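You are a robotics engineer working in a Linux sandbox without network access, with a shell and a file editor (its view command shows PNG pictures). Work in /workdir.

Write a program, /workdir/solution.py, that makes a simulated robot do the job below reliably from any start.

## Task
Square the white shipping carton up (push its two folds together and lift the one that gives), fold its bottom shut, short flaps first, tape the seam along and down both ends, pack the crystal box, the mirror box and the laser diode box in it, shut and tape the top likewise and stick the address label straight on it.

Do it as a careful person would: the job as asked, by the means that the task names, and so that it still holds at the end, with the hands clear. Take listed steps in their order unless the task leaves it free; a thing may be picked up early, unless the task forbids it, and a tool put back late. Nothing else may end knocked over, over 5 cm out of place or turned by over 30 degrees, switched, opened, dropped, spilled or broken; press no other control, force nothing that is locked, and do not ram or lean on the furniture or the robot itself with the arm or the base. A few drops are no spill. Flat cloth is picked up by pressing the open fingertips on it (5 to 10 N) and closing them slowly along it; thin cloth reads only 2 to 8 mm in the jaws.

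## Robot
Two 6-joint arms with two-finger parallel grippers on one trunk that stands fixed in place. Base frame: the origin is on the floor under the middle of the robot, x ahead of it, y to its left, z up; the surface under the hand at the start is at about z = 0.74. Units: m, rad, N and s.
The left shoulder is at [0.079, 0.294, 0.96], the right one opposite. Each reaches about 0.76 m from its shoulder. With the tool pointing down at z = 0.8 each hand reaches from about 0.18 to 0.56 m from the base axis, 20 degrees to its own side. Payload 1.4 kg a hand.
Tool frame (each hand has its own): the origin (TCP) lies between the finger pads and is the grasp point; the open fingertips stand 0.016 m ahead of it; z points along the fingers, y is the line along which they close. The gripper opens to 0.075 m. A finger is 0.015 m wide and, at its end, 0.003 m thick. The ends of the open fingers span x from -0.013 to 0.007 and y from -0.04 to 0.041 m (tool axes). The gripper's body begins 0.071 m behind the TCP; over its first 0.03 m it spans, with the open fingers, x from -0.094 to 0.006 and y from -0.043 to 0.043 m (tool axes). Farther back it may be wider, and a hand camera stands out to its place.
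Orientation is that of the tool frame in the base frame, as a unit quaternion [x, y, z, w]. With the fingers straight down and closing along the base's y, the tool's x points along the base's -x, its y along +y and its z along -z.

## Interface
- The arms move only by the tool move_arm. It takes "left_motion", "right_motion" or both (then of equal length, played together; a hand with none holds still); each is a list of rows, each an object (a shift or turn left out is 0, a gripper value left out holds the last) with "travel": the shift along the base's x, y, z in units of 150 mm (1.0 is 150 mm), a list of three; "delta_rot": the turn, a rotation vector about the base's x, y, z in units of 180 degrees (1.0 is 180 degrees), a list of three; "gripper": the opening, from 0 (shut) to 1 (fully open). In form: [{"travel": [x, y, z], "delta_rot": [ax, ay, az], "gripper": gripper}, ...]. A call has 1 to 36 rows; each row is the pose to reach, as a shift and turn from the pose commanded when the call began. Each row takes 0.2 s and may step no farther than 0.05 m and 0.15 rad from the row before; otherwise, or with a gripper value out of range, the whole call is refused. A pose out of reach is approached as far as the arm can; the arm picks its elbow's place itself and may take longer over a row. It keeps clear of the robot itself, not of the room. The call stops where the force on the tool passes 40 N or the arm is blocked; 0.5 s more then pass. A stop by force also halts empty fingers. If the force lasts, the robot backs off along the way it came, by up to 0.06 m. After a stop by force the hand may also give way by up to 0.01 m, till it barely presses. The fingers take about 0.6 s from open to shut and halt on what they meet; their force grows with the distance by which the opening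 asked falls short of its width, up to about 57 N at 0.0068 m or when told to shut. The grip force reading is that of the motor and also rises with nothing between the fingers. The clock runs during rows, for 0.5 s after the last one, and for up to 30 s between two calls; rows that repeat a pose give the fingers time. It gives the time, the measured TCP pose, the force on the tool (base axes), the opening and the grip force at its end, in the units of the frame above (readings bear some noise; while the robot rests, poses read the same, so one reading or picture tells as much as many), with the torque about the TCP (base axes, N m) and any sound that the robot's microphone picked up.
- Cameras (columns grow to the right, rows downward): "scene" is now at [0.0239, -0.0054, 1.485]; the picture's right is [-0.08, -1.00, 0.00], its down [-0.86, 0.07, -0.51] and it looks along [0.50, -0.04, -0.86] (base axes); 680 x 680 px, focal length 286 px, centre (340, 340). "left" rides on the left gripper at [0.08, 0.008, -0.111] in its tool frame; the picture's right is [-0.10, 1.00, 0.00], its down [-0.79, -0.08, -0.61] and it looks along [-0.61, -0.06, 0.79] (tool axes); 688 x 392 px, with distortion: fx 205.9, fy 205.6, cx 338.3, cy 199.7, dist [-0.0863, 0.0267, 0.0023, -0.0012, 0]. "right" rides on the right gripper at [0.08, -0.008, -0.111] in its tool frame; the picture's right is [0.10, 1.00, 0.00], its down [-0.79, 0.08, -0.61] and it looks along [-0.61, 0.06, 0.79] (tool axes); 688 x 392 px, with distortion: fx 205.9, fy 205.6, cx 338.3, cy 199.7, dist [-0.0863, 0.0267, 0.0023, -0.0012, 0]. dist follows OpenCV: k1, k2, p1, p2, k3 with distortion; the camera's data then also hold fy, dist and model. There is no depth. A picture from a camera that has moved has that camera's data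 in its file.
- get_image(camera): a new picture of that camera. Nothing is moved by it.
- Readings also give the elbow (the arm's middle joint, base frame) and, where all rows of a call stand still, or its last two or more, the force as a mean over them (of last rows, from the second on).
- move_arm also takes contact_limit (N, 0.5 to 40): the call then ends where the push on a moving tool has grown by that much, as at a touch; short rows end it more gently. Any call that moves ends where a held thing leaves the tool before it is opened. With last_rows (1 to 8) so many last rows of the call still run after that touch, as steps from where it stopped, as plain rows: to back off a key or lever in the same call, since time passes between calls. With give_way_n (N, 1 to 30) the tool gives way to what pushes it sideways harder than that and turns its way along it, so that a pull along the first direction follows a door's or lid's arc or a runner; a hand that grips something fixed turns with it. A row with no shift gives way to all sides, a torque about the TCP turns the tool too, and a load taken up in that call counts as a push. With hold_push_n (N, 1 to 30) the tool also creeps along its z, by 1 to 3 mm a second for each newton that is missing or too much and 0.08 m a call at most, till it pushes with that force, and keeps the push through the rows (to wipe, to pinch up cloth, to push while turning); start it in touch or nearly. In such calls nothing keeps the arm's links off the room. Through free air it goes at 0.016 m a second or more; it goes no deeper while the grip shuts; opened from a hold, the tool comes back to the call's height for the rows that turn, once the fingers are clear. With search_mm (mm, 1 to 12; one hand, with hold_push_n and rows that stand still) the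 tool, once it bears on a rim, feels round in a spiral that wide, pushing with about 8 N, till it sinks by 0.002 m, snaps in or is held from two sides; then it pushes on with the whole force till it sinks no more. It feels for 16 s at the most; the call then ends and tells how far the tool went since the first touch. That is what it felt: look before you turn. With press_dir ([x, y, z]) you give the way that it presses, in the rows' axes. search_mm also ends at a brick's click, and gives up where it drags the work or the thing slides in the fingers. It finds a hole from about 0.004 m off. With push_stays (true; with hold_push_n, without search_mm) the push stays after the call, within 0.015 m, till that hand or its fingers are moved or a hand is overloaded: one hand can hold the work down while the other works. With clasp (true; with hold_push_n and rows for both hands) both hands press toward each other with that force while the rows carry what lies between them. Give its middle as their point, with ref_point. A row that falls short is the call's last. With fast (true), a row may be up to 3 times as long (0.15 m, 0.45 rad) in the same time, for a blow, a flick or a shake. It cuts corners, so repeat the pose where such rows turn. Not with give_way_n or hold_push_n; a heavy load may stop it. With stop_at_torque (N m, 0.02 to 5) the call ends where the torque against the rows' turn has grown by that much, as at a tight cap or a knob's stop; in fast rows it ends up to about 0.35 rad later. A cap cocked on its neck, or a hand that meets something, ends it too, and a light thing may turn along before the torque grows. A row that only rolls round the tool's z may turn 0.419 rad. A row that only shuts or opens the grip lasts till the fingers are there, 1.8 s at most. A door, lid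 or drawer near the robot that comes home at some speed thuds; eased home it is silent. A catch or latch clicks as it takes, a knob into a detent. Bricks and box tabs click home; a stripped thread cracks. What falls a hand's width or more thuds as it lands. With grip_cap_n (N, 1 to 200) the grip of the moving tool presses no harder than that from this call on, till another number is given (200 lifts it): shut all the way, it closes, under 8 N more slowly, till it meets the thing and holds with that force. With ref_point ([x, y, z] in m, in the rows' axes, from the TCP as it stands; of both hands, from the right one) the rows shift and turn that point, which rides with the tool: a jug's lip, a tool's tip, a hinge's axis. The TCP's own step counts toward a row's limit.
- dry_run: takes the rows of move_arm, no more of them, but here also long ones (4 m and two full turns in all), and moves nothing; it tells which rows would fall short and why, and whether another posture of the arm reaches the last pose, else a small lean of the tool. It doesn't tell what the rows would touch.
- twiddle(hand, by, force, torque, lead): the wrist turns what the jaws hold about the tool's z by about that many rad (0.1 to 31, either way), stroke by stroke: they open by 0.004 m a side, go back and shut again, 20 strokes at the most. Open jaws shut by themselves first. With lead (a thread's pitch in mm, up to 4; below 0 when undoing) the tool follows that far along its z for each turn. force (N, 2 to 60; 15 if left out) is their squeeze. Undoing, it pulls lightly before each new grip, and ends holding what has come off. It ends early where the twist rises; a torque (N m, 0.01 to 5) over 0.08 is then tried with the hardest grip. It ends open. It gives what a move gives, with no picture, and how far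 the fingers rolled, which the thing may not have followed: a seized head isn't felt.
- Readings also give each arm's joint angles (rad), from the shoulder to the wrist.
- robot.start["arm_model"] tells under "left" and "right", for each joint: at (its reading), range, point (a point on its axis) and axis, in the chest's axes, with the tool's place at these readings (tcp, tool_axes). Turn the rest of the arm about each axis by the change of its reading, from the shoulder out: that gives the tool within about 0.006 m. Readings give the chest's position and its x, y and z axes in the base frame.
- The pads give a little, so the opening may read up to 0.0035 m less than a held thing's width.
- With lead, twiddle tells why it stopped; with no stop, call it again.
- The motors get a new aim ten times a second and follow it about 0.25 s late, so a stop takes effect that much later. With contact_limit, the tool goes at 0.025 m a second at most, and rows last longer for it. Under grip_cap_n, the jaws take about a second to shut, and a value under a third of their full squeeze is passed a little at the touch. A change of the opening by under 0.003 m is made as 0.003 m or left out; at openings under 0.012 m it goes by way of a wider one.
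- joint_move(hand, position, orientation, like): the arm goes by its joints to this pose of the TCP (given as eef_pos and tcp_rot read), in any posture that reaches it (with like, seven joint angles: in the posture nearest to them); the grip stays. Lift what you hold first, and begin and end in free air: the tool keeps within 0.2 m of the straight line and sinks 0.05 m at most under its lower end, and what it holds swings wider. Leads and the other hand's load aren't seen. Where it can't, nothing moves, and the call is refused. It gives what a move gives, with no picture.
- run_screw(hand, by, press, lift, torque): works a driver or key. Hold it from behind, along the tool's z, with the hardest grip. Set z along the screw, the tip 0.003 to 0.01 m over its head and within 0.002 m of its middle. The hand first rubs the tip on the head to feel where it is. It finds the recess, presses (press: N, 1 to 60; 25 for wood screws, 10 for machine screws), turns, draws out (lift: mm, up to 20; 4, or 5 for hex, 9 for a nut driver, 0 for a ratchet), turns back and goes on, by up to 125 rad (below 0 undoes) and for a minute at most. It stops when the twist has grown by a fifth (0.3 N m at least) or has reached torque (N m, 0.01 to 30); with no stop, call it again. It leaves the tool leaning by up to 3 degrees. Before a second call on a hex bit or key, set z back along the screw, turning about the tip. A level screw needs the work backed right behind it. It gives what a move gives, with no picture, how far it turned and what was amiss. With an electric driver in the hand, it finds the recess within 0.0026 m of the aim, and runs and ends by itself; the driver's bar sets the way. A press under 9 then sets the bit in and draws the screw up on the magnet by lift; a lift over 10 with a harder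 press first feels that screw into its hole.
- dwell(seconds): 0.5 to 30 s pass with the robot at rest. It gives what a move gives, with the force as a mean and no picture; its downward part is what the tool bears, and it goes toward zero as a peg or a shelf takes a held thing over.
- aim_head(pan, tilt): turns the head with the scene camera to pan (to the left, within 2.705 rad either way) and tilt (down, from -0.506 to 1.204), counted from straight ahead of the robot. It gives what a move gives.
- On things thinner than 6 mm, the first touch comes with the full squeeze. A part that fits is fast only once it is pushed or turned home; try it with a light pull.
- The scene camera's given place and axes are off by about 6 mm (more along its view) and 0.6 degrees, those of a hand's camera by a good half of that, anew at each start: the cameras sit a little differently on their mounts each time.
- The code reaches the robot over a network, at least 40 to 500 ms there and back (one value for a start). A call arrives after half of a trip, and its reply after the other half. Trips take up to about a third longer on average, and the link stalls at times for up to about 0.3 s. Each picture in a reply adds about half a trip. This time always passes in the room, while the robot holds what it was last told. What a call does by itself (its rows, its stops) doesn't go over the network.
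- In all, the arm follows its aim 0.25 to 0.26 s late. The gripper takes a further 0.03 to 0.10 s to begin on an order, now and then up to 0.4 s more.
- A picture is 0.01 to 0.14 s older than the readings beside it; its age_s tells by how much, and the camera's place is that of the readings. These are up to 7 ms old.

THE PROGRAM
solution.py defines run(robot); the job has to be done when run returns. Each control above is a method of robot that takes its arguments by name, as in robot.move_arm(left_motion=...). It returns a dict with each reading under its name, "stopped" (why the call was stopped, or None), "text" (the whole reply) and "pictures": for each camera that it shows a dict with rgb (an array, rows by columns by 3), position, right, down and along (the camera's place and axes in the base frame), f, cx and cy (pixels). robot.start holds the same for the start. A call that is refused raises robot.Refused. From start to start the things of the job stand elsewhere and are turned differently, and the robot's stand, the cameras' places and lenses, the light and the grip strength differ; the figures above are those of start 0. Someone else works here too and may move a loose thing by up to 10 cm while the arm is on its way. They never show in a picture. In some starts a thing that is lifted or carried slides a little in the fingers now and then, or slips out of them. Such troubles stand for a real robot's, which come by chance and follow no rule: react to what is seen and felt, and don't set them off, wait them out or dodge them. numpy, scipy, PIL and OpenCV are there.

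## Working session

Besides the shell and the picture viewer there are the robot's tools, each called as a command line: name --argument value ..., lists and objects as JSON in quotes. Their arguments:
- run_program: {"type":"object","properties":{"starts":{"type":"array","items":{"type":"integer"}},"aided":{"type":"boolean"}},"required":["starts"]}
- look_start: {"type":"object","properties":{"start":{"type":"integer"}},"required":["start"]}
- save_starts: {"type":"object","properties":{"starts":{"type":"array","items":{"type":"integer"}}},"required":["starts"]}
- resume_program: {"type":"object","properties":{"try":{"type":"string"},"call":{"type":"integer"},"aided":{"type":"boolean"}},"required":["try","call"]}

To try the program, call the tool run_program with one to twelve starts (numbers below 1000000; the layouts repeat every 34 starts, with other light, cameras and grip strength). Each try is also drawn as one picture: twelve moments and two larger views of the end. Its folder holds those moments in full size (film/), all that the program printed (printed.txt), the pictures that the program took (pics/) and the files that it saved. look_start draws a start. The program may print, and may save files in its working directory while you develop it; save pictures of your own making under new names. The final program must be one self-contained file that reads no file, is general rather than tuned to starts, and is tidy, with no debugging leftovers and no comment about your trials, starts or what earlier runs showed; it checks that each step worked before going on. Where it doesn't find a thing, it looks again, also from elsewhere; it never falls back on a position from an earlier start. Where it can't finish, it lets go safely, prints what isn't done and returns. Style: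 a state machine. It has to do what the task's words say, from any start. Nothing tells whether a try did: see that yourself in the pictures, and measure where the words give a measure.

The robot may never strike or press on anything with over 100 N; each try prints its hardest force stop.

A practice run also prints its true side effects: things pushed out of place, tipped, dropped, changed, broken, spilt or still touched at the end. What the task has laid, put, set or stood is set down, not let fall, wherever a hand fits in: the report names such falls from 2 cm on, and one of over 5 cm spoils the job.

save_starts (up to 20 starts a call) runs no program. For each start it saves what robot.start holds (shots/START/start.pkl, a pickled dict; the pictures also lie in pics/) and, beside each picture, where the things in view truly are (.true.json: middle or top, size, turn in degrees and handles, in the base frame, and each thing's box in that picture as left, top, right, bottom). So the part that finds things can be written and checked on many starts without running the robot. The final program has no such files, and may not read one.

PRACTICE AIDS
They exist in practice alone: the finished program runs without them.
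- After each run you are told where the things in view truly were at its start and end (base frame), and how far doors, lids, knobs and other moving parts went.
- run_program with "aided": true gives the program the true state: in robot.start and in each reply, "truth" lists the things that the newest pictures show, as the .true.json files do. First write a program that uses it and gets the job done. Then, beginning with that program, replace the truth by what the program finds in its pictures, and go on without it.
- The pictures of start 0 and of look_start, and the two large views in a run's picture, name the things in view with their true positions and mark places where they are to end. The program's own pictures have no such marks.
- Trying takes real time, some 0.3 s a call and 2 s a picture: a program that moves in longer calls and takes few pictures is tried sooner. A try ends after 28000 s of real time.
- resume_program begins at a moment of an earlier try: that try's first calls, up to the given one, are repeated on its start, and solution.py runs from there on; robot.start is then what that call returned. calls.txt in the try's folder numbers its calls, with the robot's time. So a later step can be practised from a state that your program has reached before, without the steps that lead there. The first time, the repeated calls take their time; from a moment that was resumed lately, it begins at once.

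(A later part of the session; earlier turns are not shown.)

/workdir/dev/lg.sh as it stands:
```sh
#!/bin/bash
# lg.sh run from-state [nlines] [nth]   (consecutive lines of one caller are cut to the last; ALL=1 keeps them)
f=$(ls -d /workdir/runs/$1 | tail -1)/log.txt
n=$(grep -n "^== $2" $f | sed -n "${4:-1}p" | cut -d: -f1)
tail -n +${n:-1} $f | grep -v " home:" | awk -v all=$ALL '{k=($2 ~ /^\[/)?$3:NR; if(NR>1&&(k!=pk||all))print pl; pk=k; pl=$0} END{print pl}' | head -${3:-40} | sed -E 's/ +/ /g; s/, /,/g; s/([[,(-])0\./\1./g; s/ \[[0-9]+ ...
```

```bash
cd /workdir; ALL=1 dev/lg.sh '137_start67' 'tape' 60 1 | grep -v ODD | cut -c1-220 | head -70; cat src/64_tape.py
```

```text
== tape bottom call 275 t 488 | 
 ? find_gun None T(.411,-.065,-6.0)
 277 :857 r e[-1,0,1] F[0,0,-1] g0 m10 | C[.335,-.057,.866] y-96 t90 w90 bab=51 leb=87 rib=87 frb=39
 ? find_gun None T(.411,-.065,-6.0)
 ? find_gun None T(.411,-.065,-6.0)
 281 :857 r e[-1,2,2] F[0,0,-1] g0 m10 | C[.335,-.057,.866] y-96 t90 w90 bab=51 leb=87 rib=87 frb=39
 ? find_gun None T(.411,-.065,-6.0)
 ? find_gun ('(.082,-.475,344.4)',True) T(.411,-.065,-6.0)
 ? find_gun None T(.411,-.065,-6.0)
 286 :857 r e[-2,2,1] F[0,0,-1] g0 m10 | C[.335,-.057,.866] y-96 t90 w90 bab=51 leb=87 rib=87 frb=39
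 ? find_gun None T(.411,-.065,-6.0)
 ? find_gun None T(.411,-.065,-6.0)
 290 :857 r e[-1,0,2] F[0,0,-2] g0 m10 | C[.335,-.057,.866] y-96 t90 w90 bab=51 leb=87 rib=87 frb=39
 ? find_gun None T(.411,-.065,-6.0)
 ? find_gun ('(.081,-.475,344.3)',True) T(.411,-.065,-6.0)
 dry []
 295 :867 r e[-1,0,2] F[0,0,-2] g75 m17 | C[.335,-.057,.866] y-96 t90 w90 bab=51 leb=87 rib=87 frb=39
 297 :868 r e[0,-1,15] F[-5,1,-13] g75 m6 | C[.335,-.057,.866] y-96 t90 w90 bab=51 leb=87 rib=87 frb=39
 ? refine (.082,-.473,344.4) T(.411,-.065,-6.0)
 300 :873 r e[0,-3,25] F[-8,3,-24] g52 m0 | C[.335,-.057,.866] y-96 t90 w90 bab=51 leb=87 rib=87 frb=39
!! tape Failed('something is in the way to the tape gun')
 301 :897 r e[-1,1,25] F[-7,2,-22] g52 m2 | C[.335,-.057,.866] y-96 t90 w90 bab=51 leb=87 rib=87 frb=39
 302 :900 r e[-1,0,26] F[-8,2,-24] g64 m2 | C[.335,-.057,.866] y-96 t90 w90 bab=51 leb=87 rib=87 frb=39
 303 :902 r e[-2,-1,24] F[-7,3,-19] g64 m13 | C[.335,-.057,.866] y-96 t90 w90 bab=51 leb=87 rib=87 frb=39
 305 :897 l e[-2,0,0] F[0,0,0] g0 m10 | C[.335,-.057,.866] y-96 t90 w90 bab=51 leb=87 rib=87 frb=39
 306 :900 l e[-3,0,1] F[0,0,0] g12 m10 | C[.335,-.057,.866] y-96 t90 w90 bab=51 leb=87 rib=87 frb=39
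 307 :902 l e[-6,1,-4] a20 F[0,0,0] g12 m-15 | C[.335,-.057,.866] y-96 t90 w90 bab=51 leb=87 rib=87 frb=39
== check_tape bottom call 308 t 535 | C[.335,-.057,.866] y-96 t90 w90 bab=51 leb=87 rib=87 frb=39
 ? find_carton 0.175 loose False ('(.411,-.064,-6.4)',90.0) T(.411,-.065,-6.0)
 311 :1596 r e[2,-3,3] F[0,1,-2] g75 | C[.335,-.057,.866] y-96 t90 w90 bab=51 leb=87 rib=87 frb=39
 taped 0.0 0.0
== tape bottom call 313 t 545 | C[.335,-.057,.866] y-96 t90 w90 bab=51 leb=87 rib=87 frb=39
 ? find_gun None T(.411,-.065,-6.0)
 315 :857 r e[1,1,3] F[0,0,-2] g75 m10 | C[.335,-.057,.866] y-96 t90 w90 bab=51 leb=87 rib=87 frb=39
 ? find_gun None T(.411,-.065,-6.0)
 ? find_gun None T(.411,-.065,-6.0)
 319 :857 r e[2,1,4] F[0,0,-3] g75 m10 | C[.335,-.057,.866] y-96 t90 w90 bab=51 leb=87 rib=87 frb=39
 ? find_gun None T(.411,-.065,-6.0)
 ? find_gun ('(.082,-.475,344.2)',True) T(.411,-.065,-6.0)
 ? find_gun None T(.411,-.065,-6.0)
 324 :857 r e[-1,-1,2] F[0,0,-1] g75 m10 | C[.335,-.057,.866] y-96 t90 w90 bab=51 leb=87 rib=87 frb=39
 ? find_gun None T(.411,-.065,-6.0)
 ? find_gun None T(.411,-.065,-6.0)
 328 :857 r e[3,0,2] F[0,0,-2] g75 m10 | C[.335,-.057,.866] y-96 t90 w90 bab=51 leb=87 rib=87 frb=39
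 ? find_gun None T(.411,-.065,-6.0)
 ? find_gun ('(.082,-.475,344.3)',True) T(.411,-.065,-6.0)
 dry ["row 1,2 (row 1: the arm would meet the robot's body; short by 0.025 m and 0.07 rad; no cl"]
 dry ["row 1,2 (row 1: the arm would meet the robot's body; short by 0.026 m and 0.07 rad; no cl"]
 dry ["row 1,2 (row 1: the arm would meet the robot's body; short by 0.027 m and 0.07 rad; no cl"]
 dry ["row 1,2 (row 1: the arm would meet the robot's body; short by 0.028 m and 0.07 rad; no cl"]
 dry ["row 1,2 (row 1: the arm would meet the robot's body; short by 0.03 m and 0.087 rad; no cl"]
 dry ["row 1,2 (row 1: the arm would meet the robot's body; short by 0.014 m and 0.035 rad; no c"]
 dry ["row 1,2 (row 1: the arm would meet the robot's body; short by 0.019 m and 0.052 rad; no c"]
 dry ["row 1,2 (row 1: the arm would meet the robot's body; short by 0.029 m and 0.087 rad; no c"]
 dry ["row 1,2 (row 1: the arm would meet the robot's body; short by 0.023 m and 0.052 rad; no c"]
 dry ["row 1,2 (row 1: the arm would meet the robot's body; short by 0.025 m and 0.052 rad; no c"]
 dry ["row 1,2 (row 1: the arm would meet the robot's body; short by 0.017 m and 0.052 rad; no c"]
 dry ["row 1,2 (row 1: the arm would meet the robot's body; short by 0.026 m and 0.07 rad; no cl"]
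    # ------------------------------------------------------------ taping

    def hold_down(self, rim, z=.004, grip=.04, lean=0., force=(0, 0, -9)):
        """The left fingertips on both sides of the seam."""
        return pushing('left', over(rim, 'left', (0, HOLD_Y, z), 48, grip, lean), rim.R @ force)

    def brace(self, rim, off=0., force=(0, 0, 0)):
        """The left hand astride the carton's left edge: one fingertip on the top, the other behind the end wall."""
        middle = np.array([0, LONG - .03 * cos(36) + off, .004 - .03 * sin(36) + off])
        return pushing('left', at(rim(middle), rim.R @ ori(-90, 36, -90), .06, [-.003, 0, .016]), rim.R @ force)

    def take_brace(self, rim):
        self.arms.move(by_joints=True, left=[self.brace(rim, .045)])
        self.arms.move(.012, left=[self.brace(rim, .005), self.brace(rim, 0, (0, -1, -8))])

    def shut_flaps(self, rim):
        """Presses both long flaps down; then the left hand spreads its fingers over the seam and holds them alone."""
        arms = self.arms

        def tip(hand, angle, off=0.):
            return on_long_flap(rim, hand, angle, HOLD_Y - .065 * (hand == 'right'), off)

        arms.move(by_joints=True, **{h: [raised(tip(h, 25, .015), .04, 0.)] for h in HANDS})
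        arms.move(.02, **{h: [tip(h, 25, .015)] for h in HANDS})
        self.bend(**{h: [pushing(h, tip(h, a), rim.R @ flap_force(-s * X, a) * share)
                         for a, share in ((35, .2), (50, .5), (65, .8), (80, 1), (90, 1.4))] for h, s in SIDE.items()})
        arms.move(.01, left=[pushing('left', over(rim, 'left', (-.018, HOLD_Y, .004), 48, 0., 15), -6 * Z)])
        arms.move(.008, hold=2, left=[self.hold_down(rim, .009, lean=15, force=(0, 0, -6)), self.hold_down(rim)])
        arms.shift(.02, right=[rim.R @ [0, -.01, .03], rim.R @ [0, -.14, .08]])
        self.home('right')

    def roller(self, rim, point, lean, force=(0, 0, 0)):
        """The waypoint that has the gun's roller at a point of the carton, its handle leaning back along the seam."""
        p, R = self.held
        R_tool = rim.R @ rot(X, lean) @ np.column_stack([-Z, -Y, -X]) @ R.T
        way = at(rim(point), R_tool, None, p + R @ ROLLER)
        return pushing('right', self.bearing_gun(way), rim.R @ force, p + R @ ROLLER)

    def bearing_gun(self, way):
        return pushing('right', way, GUN_WEIGHT * Z, self.held[0] + self.held[1] @ GUN_MIDDLE)

    def sight_gun(self):
        tool = self.arms.pose('right')
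        self.held = refit_held(self.eyes.look(), GUN, tool, self.held) or refit_held(self.eyes.look('right'), GUN, tool, self.held)
        log('    held', self.held and (np.round(self.held[0] * 1e3), np.round(np.degrees(rotvec(self.held[1] @ np.diag([1, -1, -1]) @ rot(Y, 20))), 1)))
        if self.held is None:
            raise Failed('the tape gun is not in the hand')

    def roll(self, rim, inward, points, lean):
        """Feels for a face with the roller, presses it on, and rolls it through the points, steering out what it misses them by.

        Gives the waypoint at which the roller is off the face again, and how much deeper than thought the face was met.
        """
        arms, shift, depth = self.arms, np.zeros(3), -.012
        steps = [(points[0], force) for force in (0, 0, 1.5, 2, 3.5, ROLLING_FORCE)] + [(point, ROLLING_FORCE) for point in points[1:]]
        for point, force in steps:
            point = np.array(point) + depth * inward
            against = {'left': [self.brace(rim, 0, (0, -1 - force, -8))]} if inward[1] else {}
            arms.move(.008, .05, right=[self.roller(rim, point + shift, lean, force * inward)], **against)
            miss = rim.local(arms.point('right', self.held[0] + self.held[1] @ ROLLER)) - point
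            if force:
                depth += miss @ inward
                miss -= miss @ inward * inward
            shift = np.clip(shift - (.6 if force else 1) * miss, -.03, .03)
            log('    roll', np.round(point * 1e3), force, np.round(miss * 1e3), np.round(depth * 1e3), np.round(shift * 1e3), arms.heard)
            if np.linalg.norm(miss) > .035 or depth > .03:
                raise Failed('the roller has left its track')
        return self.roller(rim, point + shift - .02 * inward, lean), depth

    def tape(self):
        """Lays a strip from past the seam's middle to its right end and down that wall, and draws it off."""
        self.park_gun()
        arms, rim = self.arms, self.carton_at(self.end, 'shut', .04) if self.strips else self.find_carton('loose')
        if self.strips:
            self.take_brace(rim)
        else:
            self.shut_flaps(rim)
        grasp = self.take_gun(self.gun_place, backward=True)
        place = moved(grasp, self.gun, self.gun_place)
        via = [self.bearing_gun(way) for way in (raised(place, .03), raised(place, .1), (self.spot(.05, -.345, .27), ori(self.spot.yaw + 40, 34)))]
        rim = self.find_carton('shut')
        arms.move(.015, right=[self.bearing_gun(raised(grasp, .03))])
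        self.way_back['right'] = via[::-1] + [place]
        arms.move(.03, .11, hold=1, right=via[1:] + [self.roller(rim, (0, -.16, .05), 18), self.roller(rim, (0, -.04, .05), 10)])
        self.sight_gun()
        wall, top = -LONG - ROLLER_RADIUS, .004 + ROLLER_RADIUS
        off, depth = self.roll(rim, -Z, [(0, y, top) for y in (.016, 0, -.017, -.034, -.051, -.068, -.085, -.099)], 8)
        if not self.strips:
            arms.shift(.02, left=[.02 * Z, rim.R @ [0, .04, .06]])
            self.take_brace(rim)
        arms.move(.012, .05, right=[off, self.roller(rim, (0, wall - .012, top + .01), 14), self.roller(rim, (0, wall - .014, -.005 - depth), 18)])
        off, _ = self.roll(rim, Y, [(0, wall, z - depth) for z in (-.007, -.02, -.033, -.046, -.056)], 18)
        arms.move(.012, .05, right=[off], left=[self.brace(rim, 0, (0, 0, -10))])
        arms.move(.02, .08, right=[self.roller(rim, (0, -.2, .04), 18)])
        self.put_back('right', after_stop=False)
        arms.move(.02, left=[self.brace(rim, .005), self.brace(rim, .045)])
        self.home()
        return self.check_tape

    def check_tape(self):
        """Looks for the strip on the seam's right half and on the end wall below it."""
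        rim = self.find_carton('loose')
        seam = self.eyes.look().share('tape', rim(spread(.008, (-.1, -.005), .004)))
        self.arms.move(by_joints=True, hold=1, right=[(rim(-.01, -.2, .03), rim.R @ ori(75, 30), OPEN)])
        wall = self.eyes.look('right').share('tape', rim(spread(.008, (-LONG, -LONG), (-.035, -.008))))
        self.home('right')
        log('    taped', seam, wall)
        if min(seam, wall) < .75:
            return self.tape
        self.strips += 1
        return self.turn_carton if self.strips == 1 else self.tip_over if self.end == 'bottom' else self.return_gun

    def turn_carton(self):
        """Turns the carton end for end, in two strokes, with a hand at each of two opposite corners."""
        arms, rim = self.arms, self.find_carton('shut')
        done = rim.yaw - self.spot.yaw
        if done > 172:
            self.carton = Frame(*rim.p[:2], rim.yaw - 180)
            return self.tape
        outward, end = (X, 110) if done < 70 else (-Y, 180)
        stand = self.short_of_feeder(self.stand(self.end), (WIDE + .013, LONG + .013), 180)
        stages = [Frame(*(rim.p + min(2 * t, 1) * (stand.p - rim.p))[:2], rim.yaw + t * (end - done), rim.p[2]) for t in np.linspace(0, 1, 12)]
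        arms.move(by_joints=True, **{h: [raised(peg(rim, h, s * outward, .016), .08, 0.)] for h, s in SIDE.items()})
        arms.move(.02, **{h: [peg(rim, h, s * outward, .016)] for h, s in SIDE.items()})
        arms.move(.012, .08, hold=1, **{h: [peg(stage, h, s * outward, -.002) for stage in stages] for h, s in SIDE.items()})
        arms.move(.015, **{h: [peg(stages[-1], h, s * outward, .014), raised(peg(stages[-1], h, s * outward, .014), .08)] for h, s in SIDE.items()})
        self.home()
        self.carton = Frame(*stages[-1].pose)
        return self.turn_carton

    def tip_over(self):
        """Lifts the carton between both hands and lays it on its far wall, with the open end toward the robot."""
        arms, start = self.arms, self.carton_at('bottom', 'shut', .035)
        end = Frame(*self.spot(.005, STANDS['packing'][1] - .005)[:2], self.spot.yaw)

        def carried(*steps):
            return {h: [clasp(Frame(*(start.pose + roll / 90 * (end.pose - start.pose)), TABLE + height), h, roll, off, force)
                        for roll, height, off, force in steps] for h in HANDS}

        arms.move(by_joints=True, **carried((20, .19, .03, 0)))
        arms.move(.015, **carried((0, .126, .018, 0), (0, .126, .005, 0)))
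        arms.move(.006, hold=1, **carried((0, .126, 0, 7)))
        arms.move(.012, .06, **carried((0, .138, 0, 7), (15, .154, 0, 7), (30, .16, 0, 7), (45, .156, 0, 7), (60, .143, 0, 7)))
        if arms.miss(*HANDS) > .018:
            raise Failed('the carton has slipped from between the hands')
        arms.move(.012, .06, **carried((75, .12, 0, 7), (90, .088, 0, 7)))
        arms.move(.005, hold=1, **carried((90, .077, 0, 7)))
        arms.move(.012, **carried((90, .079, .01, 0), (80, .11, .025, 0), (55, .2, .035, 0)))
        self.home()
        return self.check_tipped

    def check_tipped(self):
        if find_tube(self.eyes.look(), self.spot, True) is None:
            return self.tip_over
        self.end, self.strips = 'top', 0
        return self.stand_up

    # ------------------------------------------------------------ packing

    def pack(self):
        """Sets the next box down on the carton's floor."""
        name = next(n for n in PACKING if n in self.boxes)
        arms, (along, halfway, (x, y, pitch, slant)), (_, width, height) = self.arms, PACKING[name], BOXES[name][1]
        self.carton_at('packing', 'up', .012)
        solids = [(self.carton, standing_parts(RIM['top'], 'up')[0].corners)]
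        grasp, room = self.box_grasp(name, pitch, [along], solids)
        log('    room', room)
        if room < 0:
            self.set_aside(name, solids)
            grasp, _ = self.box_grasp(name, pitch, [along], solids)
        _, grasp = self.take_box(name, grasp)
        arms.move(.025, left=[raised(grasp, .06)])
        self.find_carton('up')
        over_it, way_in = in_carton(self.carton, 0, .02, .25, 27, 15), in_carton(self.carton, *halfway[:2], .1, *halfway[2:])
        down = in_carton(self.carton, x, y, FLOOR + height - BOX_DEPTH + width / 2 * sin(slant), pitch, slant)
        beside = in_carton(self.carton, -.04, .22, .245, 27, 15)
        self.way_back['left'].insert(0, beside)
        arms.move(.03, by_joints=True, left=[beside, over_it])
        self.check_hold('left', name, width)
        self.way_back['left'][:0] = [way_in, over_it]
        arms.move(.012, .06, left=[way_in])
        arms.track(3., 0, .008, .05, left=[way_in, raised(down, .04), raised(down, .012)])
        arms.move(.005, hold=1, left=[pushing('left', down, -1.5 * Z)])
        if arms.pose('left')[0][2] - down[0][2] > .045:
            raise Failed(f'the {name} does not go down into the carton')
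        self.way_back['left'], arms.carrying = None, False
        arms.move(.005, hold=3, squeeze=200, left=[(down[0] + (arms.pose('left')[0] - down[0]) * Z, down[1], width + .01)])
        arms.move(.012, .06, left=[raised(down, .045), way_in, over_it])
        return self.check_packing

    def check_packing(self):
        """Looks into the carton; the boxes that don't show there are still to be packed."""
        if self.arms.point('left', TIP)[1] > self.carton.p[1] + LONG:
            self.find_carton('up')
        self.arms.move(.03, by_joints=True, hold=1, left=[in_carton(self.carton, -.01, .06, .245, 30, 15), in_carton(self.carton, -.01, -.03, .225, 36, 15)])
        views = [self.eyes.look('left')]
        self.arms.move(.03, by_joints=True, left=[in_carton(self.carton, -.04, .2, .24, 27, 15)])
        self.home('left')
        views.append(self.eyes.look())
        self.boxes = {name: box for name, box in self.boxes.items() if not any(shows_inside(v, self.carton, name) for v in views)}
        return self.pack if self.boxes else self.fold_short_flaps

    # ------------------------------------------------------------ finishing

    def return_gun(self):
        if stands_at(self.find_gun(), self.gun_home, .022):
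            return self.stick_label
        self.lay_gun(self.gun_home)
        return self.return_gun

    def take_label(self):
        """Pinches the label's free end and draws it off the feeder."""
        arms, label = self.arms, self.search('address label', find_label, 'left')
        stations = ((-.1, .15), (-.084, .012), (-.052, .003), (-.07, .015), (-.1, .033), (-.1, .15))
        paths = [[(label(x, 0, LABEL_HEIGHT + z), ori(label.yaw, pitch, -90)) for x, z in stations] for pitch in (68, 60, 52)]
        path = arms.easiest('left', paths, self.solids(.004))

        def brightness():
            view = self.eyes.look('left')
            return np.percentile(sample(view.rgb, view.px(label(spread((-.015, .045), .028, LABEL_HEIGHT))))[:, 1], 70)

        arms.move(by_joints=True, hold=1, left=[(*path[0], .04)])
        before = brightness()
        arms.move(.02, left=path[1:2])
        arms.track(4., 1, .01, left=path[1:3])
        arms.fingers('left', 0., 20)
        for back in (.007, .013, .019):
            if arms.gap('left') > .0025:
                arms.fingers('left', .025)
                arms.move(.006, left=[(path[2][0] - back * label.R[:, 0], path[2][1], None, arms.lead['left'])])
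                arms.fingers('left', 0.)
        if arms.gap('left') > .0025:
            raise Failed('the fingers have more than the label between them')
        arms.move(.008, left=path[3:5])
        arms.move(.025, left=path[5:])
        log('    bright', before, brightness())
        if brightness() > .8 * before:
            raise Failed('the label is still on the feeder')

    def stick_label(self):
        """Lays the label's hanging end on the top; the right hand holds it there while the left lets go, and pats it down."""
        arms = self.arms
        self.find_carton('shut')
        self.take_label()
        place = self.label_place(self.find_carton('shut'))

        def holding(y, z, grip=None):
            return at(place(0, y, z), place.R @ ori(-90, 62, -90), grip)

        def patting(y, z, grip=None, force=0.):
            return pushing('right', over(place, 'right', (0, y, z), 45, grip), -force * Z)

        arms.move(.025, .09, by_joints=True, left=[holding(.012, .11)], right=[patting(-.13, .06, .04)])
        arms.move(.008, hold=1, left=[holding(y, z) for y, z in ((.012, .06), (.02, .045), (.026, .03), (.03, .015))])
        arms.move(.02, right=[patting(-.045, .03)])
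        arms.move(.008, hold=1, right=[patting(-.045, .004), patting(-.04, 0, force=7)])
        arms.move(.005, hold=2, squeeze=200, left=[holding(.03, .017, .014)])
        arms.move(.006, left=[holding(.065, .02), holding(.09, .04)])
        self.home('left')
        arms.move(.012, right=[patting(-.04, .015)])
        for grip, places in ((.02, np.linspace(-.04, .048, 7)), (.052, np.linspace(.048, -.05, 8))):
            arms.move(.008, right=[way for y in places for way in (patting(y, .012, grip), patting(y, .002), patting(y, 0, force=7),
                                                                  patting(y, 0, force=7), patting(y, .002), patting(y, .012))])
        arms.move(right=[patting(-.13, .07)])
        self.home('right')
        return self.check_label

    @staticmethod
    def label_place(rim):
        return Frame(*rim(LABEL_SHIFT, 0)[:2], rim.yaw, rim.p[2] + .004)

    def check_label(self):
        """The label shows where it covers the tape, and its edge there tells whether it is straight."""
        place, view = self.label_place(self.find_carton('shut')), self.eyes.look()
        if view.share('tape', place(spread((-.028, -.012), .035, 0))) > .4:
            return self.stick_label
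        edge = [Part(block(*LABEL_HALF[::-1], (0,)), 'white', 'tape')]
        askew = fit([(view, edge, lambda v: Frame(*v, place.p[2]))], place.pose, [.015, .015, 8])[0][2] - place.yaw
        log('    askew', askew)
        if abs(askew) > 7:
            print(f'Not done: the label is askew by {abs(askew):.0f} degrees.')
        return None
```

View /workdir/runs/137_start67/film.png

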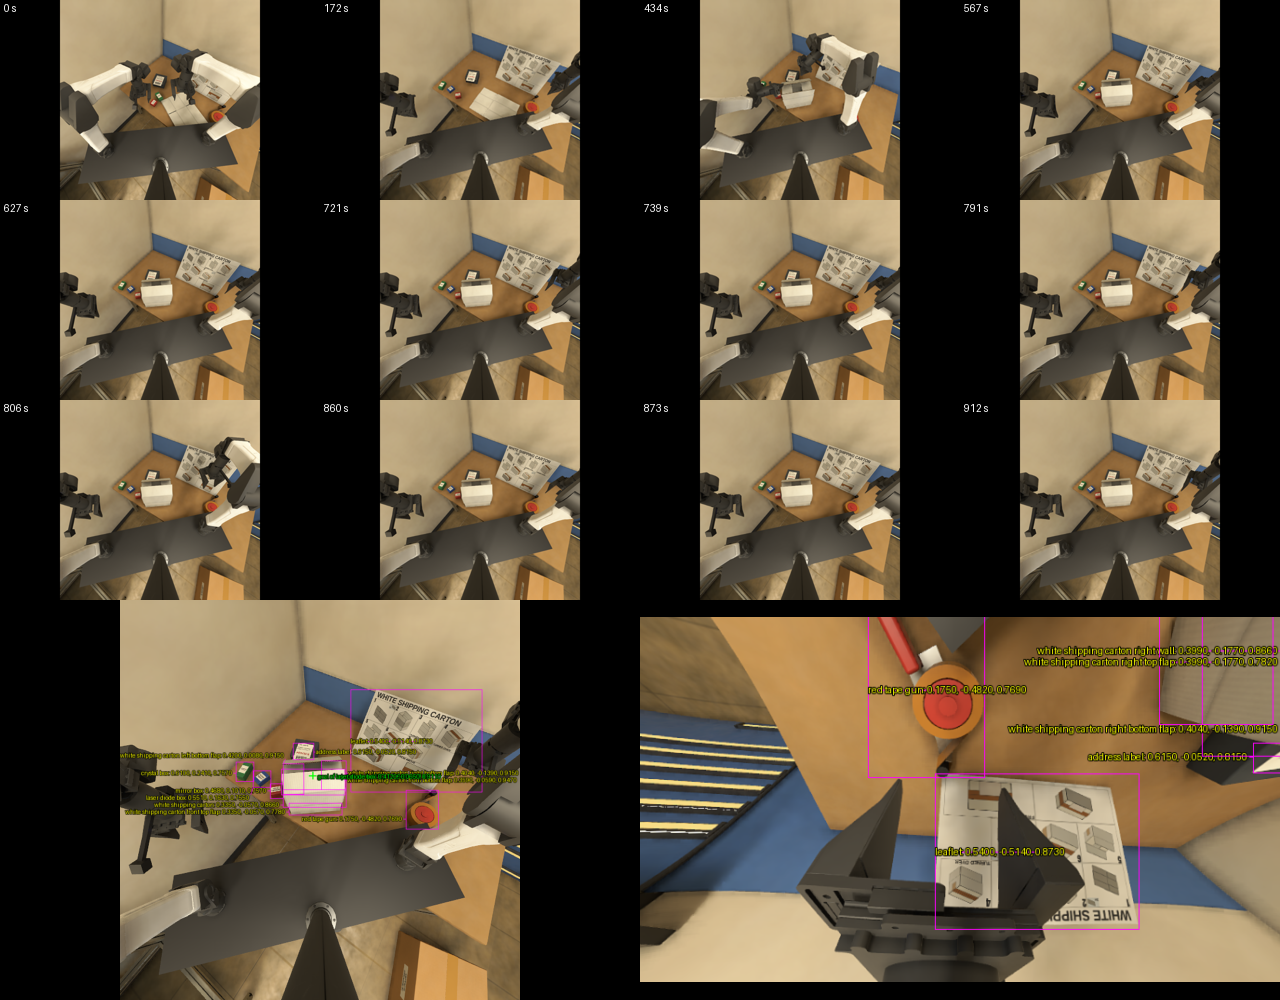

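```bash
cd /workdir; cat src/60_job.py; cat src/50_hands.py
```

```text
# ---------------------------------------------------------------- the job

BOX_SQUEEZE = 13.
HANDLE_WIDTH, HANDLE_GRASP = .022, np.array([.006, .002, .025])
GUN_WEIGHT, GUN_MIDDLE = 3.5, np.array([.13, .01, .03])
BESIDE = .16
MOST_ENTRIES, MOST_FAILURES = 12, 6
ROLLER, ROLLER_RADIUS = np.array([.2345, -.0325, .029]), .0125
SHUT_FINGERS = np.array([[x, side * np.interp(-z, (-.016, .02, .055), (.003, .0095, .027)), z] for side in (1, -1)
                         for z in np.arange(.016, -.04, -.004) for x in (.006, .9 * z - .024)])
HOLD_Y, ROLLING_FORCE = .075, 5.5
LEFT_TIP = np.array([0, OPEN / 2, .016])
RIM = {'bottom': .175, 'top': .103}
STANDS = {'bottom': (.005, .015), 'packing': (-.015, .035), 'top': (.02, -.035)}
BOX_DEPTH, FLOOR = .016, .008
LABEL_SHIFT = .028
# For each box: where along it the fingers take it, and (x, y, pitch, slant) of the fingertips halfway down and on the floor.
PACKING = {'crystal box': (-.023, (.025, 0, 0, 18), (.04, .007, 0, 18)),
           'mirror box': (.007, (0, -.03, 14, 4), (-.004, -.059, 28, 0)),
           'laser diode box': (-.013, (-.005, -.002, 4, 5), (-.018, -.005, 6, 0))}


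def on_fold(tube, opening, x, inward, above):
    """A point near the fold that rises as the lying tube opens."""
    return tube(x, -LONG - .15 * cos(opening) + inward, .15 * sin(opening) + above)


def on_top(tube, opening, inward):
    """The left fingertip of the open right hand on the lying tube's top."""
    R = tube.R @ rot(X, np.interp(opening, (90, 110), (22, 6))) @ ori(0, 8)
    return at(on_fold(tube, opening, -.01, inward, .005), R, OPEN, LEFT_TIP)


def on_flap(outward, angle, r, off=0.):
    """The point r from the hinge of the flap on that side, bent in by the angle, and off its outer face."""
    return outward * (abs(outward) @ [WIDE - .0015, LONG, 0] - r * sin(angle) + off * cos(angle)) + Z * (r * cos(angle) + off * sin(angle))


def over(rim, hand, point, tilt, grip=0., lean=0.):
    """The fingertips at a point of the carton, with the hand tilted toward its own end of the seam."""
    return at(rim(point), rim.R @ rot(Y, -lean) @ ori(-90 * SIDE[hand], tilt), grip, [.003, 0, .016])


def on_long_flap(rim, hand, angle, y, off=0.):
    """The shut fingertips on a long flap: the left on the near one, the right on the far one."""
    return over(rim, hand, on_flap(-SIDE[hand] * X, angle, .057, off + .004) + y * Y, 45)


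def flap_force(outward, angle):
    """The force that bends a flap, with a little more downward than it takes."""
    dip = max(angle, 35) + 8 * cos(angle)
    return abs(outward) @ [4.5, 3.2, 0] * np.interp(angle, (0, 25), (.3, 1)) * (-cos(dip) * outward - sin(dip) * Z)


def poke(rim, hand, angle, off=0., force=0.):
    """One fingertip on the short flap at the hand's end. It meets the upright flap at a low angle, at which its pad grips."""
    s, tilt, lean = SIDE[hand], np.interp(angle, (0, 20, 97), (28, 16, 15)), np.interp(angle, (0, 20, 97), (12, 16, 12))
    R = rim.R @ rot(Y, -lean) @ ori(-s * 90, tilt, -90 * s)
    tip = TIP + .022 * np.sign(R[:, 1] @ rim.R[:, 1] * s) * Y
    way = at(rim(on_flap(s * Y, angle, .056, off + .001) - .004 * X), R, .044, tip)
    return pushing(hand, way, force * rim.R @ [0, -s * cos(angle + 6), -sin(angle + 6)], tip)


def prop(rim, hand, off=0., force=0.):
    """The shut fingertips against the end wall at the hand's end."""
    s = SIDE[hand]
    way = at(rim(0, s * (LONG + off + .002), -.016 + max(off - .01, 0)), rim.R @ ori(-80 * s, 64, -90 * s), 0.)
    return pushing(hand, way, -s * force * rim.R[:, 1])


def peg(rim, hand, outward, off=0., depth=.028):
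    """The shut fingers hanging beside a wall, near the corner where they turn the carton to the left."""
    along = np.cross(Z, outward)
    point = rim((outward + along) * [WIDE, LONG, 0] - .022 * along - depth * Z)
    lean = np.interp(np.linalg.norm((point - shoulder(hand))[:2]), (.4, .56), (4, 34))
    R = leaning(hand, point, lean) @ ori(rim.yaw + heading(outward) - 90 * SIDE[hand])
    fingers = (SHUT_FINGERS - TIP) @ R.T @ rim.R
    return at(point + rim.R @ outward * (off - (fingers[fingers[:, 2] < depth] @ outward).min()), R, 0.)




# ---------------------------------------------------------------- handling

HOME = {'left': (np.array([.24, .31, 1.]), ori(0, 5)), 'right': (np.array([.22, -.48, 1.]), ori(-45, 5))}
LOOKOUTS = {hand: [(np.array([x, s * y - .1, z]), ori(s * yaw, pitch, s * roll)) for x, y, z, yaw, pitch, roll in (
    (.33, .3, .89, -45, 10, 0), (.35, .19, .9, -88, 45, 0), (.4, .12, .89, -40, 35, 60), (.33, .06, .92, 0, 5, 0),
    (.4, .12, .89, -40, 35, -70))] for hand, s in SIDE.items()}
SEARCH_POSES = {hand: [(np.array([x, s * y, .98]), ori(s * yaw, 0)) for x, y, yaw in poses] for hand, s, poses in (
    ('left', 1, ((.3, .25, 0), (.3, .15, -45))), ('right', -1, ((.3, .4, 0), (.2, .5, 70))))}


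def raised(way, height, grip=None):
    return way[0] + height * Z, way[1], grip


def backed(way, distance, grip=None):
    return way[0] - distance * way[1][:, 2], way[1], grip


def leaning(hand, point, lean):
    """The turn that tips a hanging tool away from the hand's shoulder."""
    return rot(np.cross(point - shoulder(hand), Z), lean)


def moved(way, old, new):
    """The waypoint that stands to the new frame as this one does to the old."""
    return (new(old.local(way[0])), new.R @ old.R.T @ way[1], *way[2:])


class Handling:
    """What the states of the job have in common: looking for things, taking them up and setting them down."""

    def __init__(self, robot):
        self.robot, self.arms = robot, Arms(robot)
        self.eyes, self.way_back = Eyes(robot, self.arms), {h: None for h in HANDS}

    def home(self, *hands):
        hands = hands or HANDS
        self.arms.move(.045, .14, by_joints=True, hold=1, **{h: [HOME[h]] for h in hands})
        self.arms.resync(*hands)

    def search(self, what, find, hand):
        """Looks for a thing with the scene camera, and then with the hand out of its way and with the hand's own."""
        found = find(self.eyes.look())
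        for way in SEARCH_POSES[hand]:
            if found is None:
                self.arms.move(by_joints=True, hold=1, **{hand: [way]})
                found = find(self.eyes.look()) or find(self.eyes.look(hand))
                self.home(hand)
        if found is None:
            raise Failed(f'the {what} is not to be seen')
        return found

    def take(self, hand, what, parts, frame, grasp, width, squeeze, hover=.085):
        """Grips a thing from above, after a last look at it from there. Gives its frame and the grasp."""
        arms = self.arms
        arms.move(by_joints=True, **{hand: [raised(grasp, hover + .05, OPEN)]})
        arms.move(hold=1, **{hand: [raised(grasp, hover)]})
        seen = refine(self.eyes.look(hand), parts, frame)
        if seen is None:
            raise Failed(f'the {what} is no longer where it was')
        grasp = moved(grasp, frame, seen)
        arms.move(.014, hold=1, **{hand: [raised(grasp, .04, min(width + .03, OPEN)), grasp]})
        if arms.miss(hand) > .016:
            raise Failed(f'something is in the way to the {what}')
        arms.fingers(hand, 0., squeeze)
        self.way_back[hand] = [raised(grasp, .12), raised(grasp, .03), grasp]
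        self.check_hold(hand, what, width)
        arms.carrying = True
        return seen, grasp

    def check_hold(self, hand, what, width):
        if not .55 * width < self.arms.gap(hand) < width + .006:
            raise Failed(f'the {what} is not in the fingers')

    def let_go(self, hand, width, rise=.1):
        self.way_back[hand], self.arms.carrying = None, False
        self.arms.fingers(hand, min(width + .022, OPEN), 200)
        self.arms.shift(.025, **{hand: [.04 * Z, rise * Z]})

    def holds(self, hand):
        return self.way_back[hand] is not None and self.arms.gap(hand) > .008

    def ease_off(self, hand):
        """Takes the load off a hand and draws it back and up, out of whatever it touches."""
        arms = self.arms
        arms.shift(.01, **{hand: [0 * Z]})
        if not self.holds(hand):
            self.way_back[hand] = None
            arms.fingers(hand, min(arms.gap(hand) + .012, OPEN), 200)
        back = .03 * Z - .04 * arms.pose(hand)[1][:, 2]
        arms.shift(.015, **{hand: [back * [0, 0, 1] if self.holds(hand) else back, back + .04 * Z]})

    def put_back(self, hand, after_stop=True):
        if self.holds(hand):
            self.arms.move(.025, .09, hold=1, **{hand: self.way_back[hand][:-1]})
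            if after_stop:
                self.arms.resync(hand, within=.015)
            self.arms.move(.008, hold=1, **{hand: self.way_back[hand][-1:]})
            self.let_go(hand, self.arms.gap(hand))
        self.way_back[hand] = None
        self.arms.carrying = any(self.way_back.values())
```

```bash
cd /workdir; cat src/20_arms.py src/10_kin.py; cat src/69_machine.py
```

```text
def pushing(hand, way, force, local=TIP):
    """The waypoint with the added lead by which a point of the tool exerts a force there."""
    p, R, grip, lead = *way, *(None, None, None, 0.)[len(way):]
    return p, R, grip, lead + sag(hand, p, R, p + R @ local, force)


class Failed(Exception):
    """A step did not work out."""


class Arms:
    """Moves the arms through waypoints (position, orientation, opening, lead); None keeps a value.

    Waypoints are true poses: error holds how far each arm's joints and foot are from their readings.
    The joints are soft, so each arm is aimed beyond its waypoint by a lead, which takes up loads.
    """

    def __init__(self, robot):
        self.robot, self.last = robot, robot.start
        self.error = {h: np.zeros(9) for h in HANDS}
        self.aim = {h: self.reading(h) for h in HANDS}
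        self.goal = dict(self.aim)
        self.lead = {h: np.zeros(6) for h in HANDS}
        self.grip = {h: None for h in HANDS}
        self.heard, self.carrying = '', False

    def reading(self, hand):
        return np.array(self.last[hand + '_eef_pos']), Rotation.from_quat(self.last[hand + '_tcp_rot']).as_matrix()

    def pose(self, hand):
        p, R = tool_pose(hand, joints(hand, *self.reading(hand)) + self.error[hand][:6])
        return p + self.error[hand][6:], R

    def angles(self, hand, p, R, *_):
        """What the joints read at a true pose."""
        return joints(hand, p - self.error[hand][6:], R) - self.error[hand][:6]

    def nearest(self, hand, p, R):
        """The joint angles for a pose. Where it is out of reach, the orientation gives way before the fingertips' place."""
        q, low, high = self.angles(hand, p, R), LIMITS[:, 0] + .03, LIMITS[:, 1] - .03

        def misses(q):
            place, axes = tool_pose(hand, q + self.error[hand][:6])
            return np.append(place + self.error[hand][6:] + axes @ TIP - p - R @ TIP, .04 * rotvec(axes @ R.T))

        inside = np.clip(q, low, high)
        return q if (q == inside).all() else least_squares(misses, inside, bounds=(low - .001, high + .001), max_nfev=12).x

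    def margin(self, hand, path):
        """How far the joints stay from their limits (rad) and the hand from the body (dm); negative if the path is out of reach."""
        q = np.array([self.angles(hand, *way) for way in path])
        return min((q - LIMITS[:, 0]).min(), (LIMITS[:, 1] - q).min(), 10 * clearance(path, BODY))

    def easiest(self, hand, paths, solids=()):
        """The first of the paths that is easy to reach and clear of the solids, or else the one that comes nearest to that."""
        ranked = sorted(paths, key=lambda path: -min(self.margin(hand, path) / .11, clearance(path, solids) / .008, 1.))
        if self.margin(hand, ranked[0]) < -.35:
            raise Failed(f'the {hand} hand cannot reach there')
        return next((path for path in ranked[:12] if self._passes_body(hand, path)), ranked[0])

    def _passes_body(self, hand, path):
        """Where a path comes near the robot's body, asks the robot whether there is room to spare."""
        close = [way[0] for way in path if clearance([way], BODY) < .04]
        if not close:
            return True
        ways = sorted((way for way in path if np.linalg.norm(way[0] - close[0]) < .1), key=lambda way: -way[0][2])
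        poses = [tool_pose(hand, self.nearest(hand, p - .005 * X - .003 * Z, R)) for p, R, *_ in ways]
        return not any('fall short' in key for key in self.robot.dry_run(**{hand + '_motion': [self._row(hand, *pose, OPEN) for pose in poses]}))

    def point(self, hand, local):
        p, R = self.pose(hand)
        return p + R @ local

    def miss(self, *hands):
        """How far the hands are, at most, from their last waypoints."""
        return max(np.linalg.norm(self.pose(h)[0] - self.goal[h][0]) for h in hands)

    def gap(self, hand):
        return self.last[hand + '_finger_gap']

    def push(self, hand, local=(0, 0, 0)):
        """The force that a point of the tool exerts, judged by how far the joints stay behind their aim."""
        p, R = self.pose(hand)
        behind = joints(hand, *self.aim[hand]) - joints(hand, *self.reading(hand))
        per_newton = np.column_stack([sag(hand, p, R, p + R @ local, axis) for axis in (X, Y, Z)])
        weight = np.sqrt(STIFFNESS)
        return np.linalg.lstsq(per_newton * weight[:, None], behind * weight, rcond=None)[0]

    def rest(self, seconds):
        self.last = self.robot.dwell(seconds=seconds)

    def move(self, speed=.035, spin=.12, hold=0, by_joints=False, squeeze=None, **paths):
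        """Plays the paths of one or both hands together, waypoint by waypoint. The speeds are per row of 0.2 s."""
        rows = {h: [] for h in paths}
        for i in range(max(map(len, paths.values()))):
            legs = {h: self._leg(h, path[min(i, len(path) - 1)], by_joints) for h, path in paths.items()}
            count = max(self._count(leg, speed, spin) for leg, _ in legs.values())
            for h, (leg, grip) in legs.items():
                rows[h] += [(*leg(k / count), grip) for k in range(1, count + 1)]
        for h in rows:
            rows[h] += [rows[h][-1]] * hold
        self._send(rows, {} if squeeze is None else {'grip_cap_n': squeeze})

    def _leg(self, hand, way, by_joints):
        """The aim as a function of the progress toward a waypoint, and the opening to ask for on the way."""
        (p0, R0), lead0 = self.goal[hand], self.lead[hand]
        p, R, grip, lead = *way, *(None, None, None, np.zeros(6))[len(way):]
        p, R = p0 if p is None else np.asarray(p, float), R0 if R is None else R
        q0, q1, twist = self.nearest(hand, p0, R0), self.nearest(hand, p, R), rotvec(R @ R0.T)

        def leg(t):
            q = q0 + t * (q1 - q0) if by_joints else self.nearest(hand, p0 + t * (p - p0), turn(t * twist) @ R0)
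            return tool_pose(hand, np.clip(q + lead0 + t * (lead - lead0), LIMITS[:, 0] + .015, LIMITS[:, 1] - .015))

        self.goal[hand], self.lead[hand] = (p, R), lead
        self.grip[hand] = self.grip[hand] if grip is None else grip
        return leg, self.grip[hand]

    @staticmethod
    def _count(leg, speed, spin):
        poses = [leg(t) for t in np.linspace(0, 1, 7)]
        return int(1 + sum(max(np.linalg.norm(b[0] - a[0]) / speed, np.linalg.norm(rotvec(b[1] @ a[1].T)) / spin)
                           for a, b in zip(poses, poses[1:])))

    def _row(self, hand, p, R, grip):
        row = {'travel': ((p - self.aim[hand][0]) / .15).tolist(), 'delta_rot': (rotvec(R @ self.aim[hand][1].T) / np.pi).tolist()}
        return row if grip is None else {**row, 'gripper': grip / OPEN}

    def _next_call(self, rows):
        """The motions for one call, with steps put in where a row would be too long; and, after each step, the aims and the rows done."""
        now, call, progress, done = dict(self.aim), {}, [], 0
        while done < len(rows) and len(progress) < MOST_ROWS:
            steps = [(p - now[h][0], rotvec(R @ now[h][1].T)) for h, p, R, _ in rows[done]]
            parts = int(1 + max(max(np.linalg.norm(s) / .049, np.linalg.norm(t) / .147) for s, t in steps))
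            for (h, _, _, grip), (shift, twist) in zip(rows[done], steps):
                now[h] = now[h][0] + shift / parts, turn(twist / parts) @ now[h][1]
                call.setdefault(h + '_motion', []).append(self._row(h, *now[h], grip))
            done += parts == 1
            progress.append((dict(now), done))
        return call, progress

    def _send(self, rows, options):
        """Sends the rows in as many calls as it takes, and goes on after a row that falls a little short."""
        rows, interrupted = list(zip(*([(h, *row) for row in hand_rows] for h, hand_rows in rows.items()))), 0
        self.heard = ''
        while rows:
            call, progress = self._next_call(rows)
            self.last = self.robot.move_arm(**call, **options)
            self.heard += str(self.last.get('heard', ''))
            stop = self.last['stopped']
            if not stop:
                short = re.findall(r'row (\d+):.*?short by ([\d.]+) m', str([v for k, v in self.last.items() if 'out of reach' in k]))
                self.aim, done = progress[min((int(row) for row, _ in short), default=0) - 1]
                rows = rows[done:]
                if all(float(distance) < .015 for _, distance in short):
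                    continue
                self.slacken(*HANDS)
                raise Failed('a pose is out of reach')
            still = tuple((h, *self.aim[h], None) for h in HANDS if h + '_motion' not in call)
            self.aim = {h: self.reading(h) for h in HANDS}
            if 'held thing' not in stop or self.carrying or interrupted == 2:
                self.slacken(*HANDS)
                raise Failed(f'the arm was stopped ({stop})')
            reached = min(range(progress[-1][1] or 1), key=lambda i: sum(np.linalg.norm(p - self.aim[h][0]) for h, p, _, _ in rows[i]))
            rows, interrupted = [row + still for row in rows[reached:]], interrupted + 1

    def slacken(self, *hands):
        """Takes where the hands are as their waypoints, so that the next move eases off from there."""
        for h in hands:
            self.goal[h] = self.pose(h)
            self.lead[h] = joints(h, *self.aim[h]) - joints(h, *self.reading(h))

    def track(self, most=12., again=0, speed=.015, spin=.08, **paths):
        """Follows the paths against resistance, adding to the lead what each waypoint is missed by.

        No hand is led to push with more than about `most` newtons.
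        """
        for i in range(max(map(len, paths.values())) + again):
            lead = {}
            for h in paths:
                lead[h] = self.lead[h]
                if i:
                    lead[h] = lead[h] + .8 * (self.nearest(h, *self.goal[h]) - joints(h, *self.reading(h)))
                    lead[h] = np.clip(lead[h] * min(1., most / max(np.linalg.norm(self.push(h)), 1e-6)), -.3, .3)
            self.move(speed, spin, **{h: [(*path[min(i, len(path) - 1)], None)[:3] + (lead[h],)] for h, path in paths.items()})

    def shift(self, speed=.03, **shifts):
        """Moves hands from where they are by the given shifts, one after the other, and drops their leads."""
        self.slacken(*shifts)
        self.move(speed, **{h: [(self.goal[h][0] + s,) for s in np.reshape(shift, (-1, 3))] for h, shift in shifts.items()})

    def fingers(self, hand, grip, squeeze=None):
        self.move(hold=2, squeeze=squeeze, **{hand: [(None, None, grip, self.lead[hand])]})

    def resync(self, *hands, within=.008):
        """At rest in free air the hands are aimed just their leads beyond where they are; this clears what a stop has left over."""
        for h in hands:
            p, R = tool_pose(h, joints(h, *self.reading(h)) + self.lead[h])
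            if np.linalg.norm(p - self.aim[h][0]) > within or np.linalg.norm(rotvec(R @ self.aim[h][1].T)) > 4.5 * within:
                self.aim[h] = p, R
                self.slacken(h)

# ---------------------------------------------------------------- the arms' geometry

HANDS = ('left', 'right')
SIDE = {'left': 1., 'right': -1.}
OTHER = {'left': 'right', 'right': 'left'}
LIMITS = np.array([[-2.5, 2.5], [-1.536, 2.059], [.464, 3.054], [-1.536, 1.536], [-1.536, 1.536], [-2.059, 2.059]])
STIFFNESS = np.array([80., 80., 80., 6.3, 6.3, 6.3])
UPPER_ARM, FOREARM, WRIST, ELBOW_SET = .264, .25224, .074, .24018
STRETCH = .513
WRIST_TO_TCP = np.array([.044, 0, .1662])
OPEN = .075
TIP = np.array([0, 0, .016])
MOST_ROWS = 36


def shoulder(hand):
    return np.array([.06, .3 * SIDE[hand], .96])


def joints(hand, p, R):
    """The six joint angles for a tool pose. Where it is too far, the elbow reads less than straight."""
    w = p - R @ WRIST_TO_TCP - shoulder(hand)
    swing = np.arctan2(w[1], w[0])
    c, s = np.cos(swing), np.sin(swing)
    A = np.array([[c, s, 0], [-s, c, 0], [0, 0, 1]]) @ R
    dip = np.arctan2(-A[2, 2], A[0, 2])
    u, v = np.hypot(w[0], w[1]) - .02 - WRIST * np.cos(dip), w[2] + WRIST * np.sin(dip)
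    far = np.hypot(u, v)
    d = np.clip(far, .03, STRETCH)
    lift = np.pi / 2 - np.arctan2(v, u) - np.arccos((UPPER_ARM ** 2 + d * d - FOREARM ** 2) / (2 * UPPER_ARM * d))
    bend = np.pi - np.arccos((UPPER_ARM ** 2 + FOREARM ** 2 - d * d) / (2 * UPPER_ARM * FOREARM)) + ELBOW_SET
    under = np.array([-np.sin(dip), 0, -np.cos(dip)])
    return np.array([swing, lift, bend - 10 * max(far - STRETCH, 0), dip - lift - bend + np.pi / 2,
                     np.arcsin(np.clip(A[1, 2], -1, 1)), np.arctan2(-under @ A[:, 1], under @ A[:, 0])])


def tool_pose(hand, q):
    """The tool pose at these joint angles."""
    swing, lift, bend, pitch, yaw, roll = q
    dip, fore = pitch + lift + bend - np.pi / 2, lift + bend - ELBOW_SET
    u = .02 + UPPER_ARM * np.sin(lift) + FOREARM * np.sin(fore) + WRIST * np.cos(dip)
    v = UPPER_ARM * np.cos(lift) + FOREARM * np.cos(fore) - WRIST * np.sin(dip)
    A = turn(swing * Z)
    R = A @ turn((np.pi / 2 + dip) * Y) @ turn(-yaw * X) @ turn(roll * Z)
    return shoulder(hand) + A @ [u, 0, v] + R @ WRIST_TO_TCP, R


def sag(hand, p, R, point, force):
    """How far the soft joints give at a pose under a force on a point of the tool."""
    q = joints(hand, p, R)
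    p, R = tool_pose(hand, q)
    torque = np.zeros(6)
    for i, nudge in enumerate(1e-4 * np.eye(6)):
        p1, R1 = tool_pose(hand, q + nudge)
        torque[i] = (p1 + R1 @ R.T @ (point - p) - point) @ force / 1e-4
    return torque / STIFFNESS


def at(point, R, grip=None, local=TIP):
    """The waypoint that brings a point of the tool to a place."""
    return np.asarray(point, float) - R @ np.asarray(local, float), R, grip

    # ------------------------------------------------------------ the machine

    def recover(self):
        """Eases off, puts back what is still held and withdraws, so that a state can begin anew."""
        for hand in reversed(HANDS):
            for step in (self.ease_off, self.put_back, self.home):
                try:
                    step(hand)
                except (Failed, self.robot.Refused) as trouble:
                    print(f'{step.__name__}: {trouble}')

    def run(self):
        checks = {self.square_up: self.check_square, self.stand_up: self.check_standing, self.tape: self.check_tape,
                  self.tip_over: self.check_tipped, self.pack: self.check_packing, self.stick_label: self.check_label}
        state, entries, failures = self.survey, {}, {}
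        while state:
            key = state.__name__, self.end, self.strips, len(self.boxes)
            entries[key] = entries.get(key, 0) + 1
            if entries[key] > MOST_ENTRIES or failures.get(key, 0) > MOST_FAILURES:
                return print(f'Not done: {key[0]} ({self.end}) and all that follows it.')
            try:
                state = state()
            except (Failed, self.robot.Refused) as trouble:
                print(f'{key[0]}: {trouble}')
                failures[key] = failures.get(key, 0) + 1
                self.recover()
                state = checks.get(state, state)
        print('The job is at its end.')


def run(robot):
    Job(robot).run()
```

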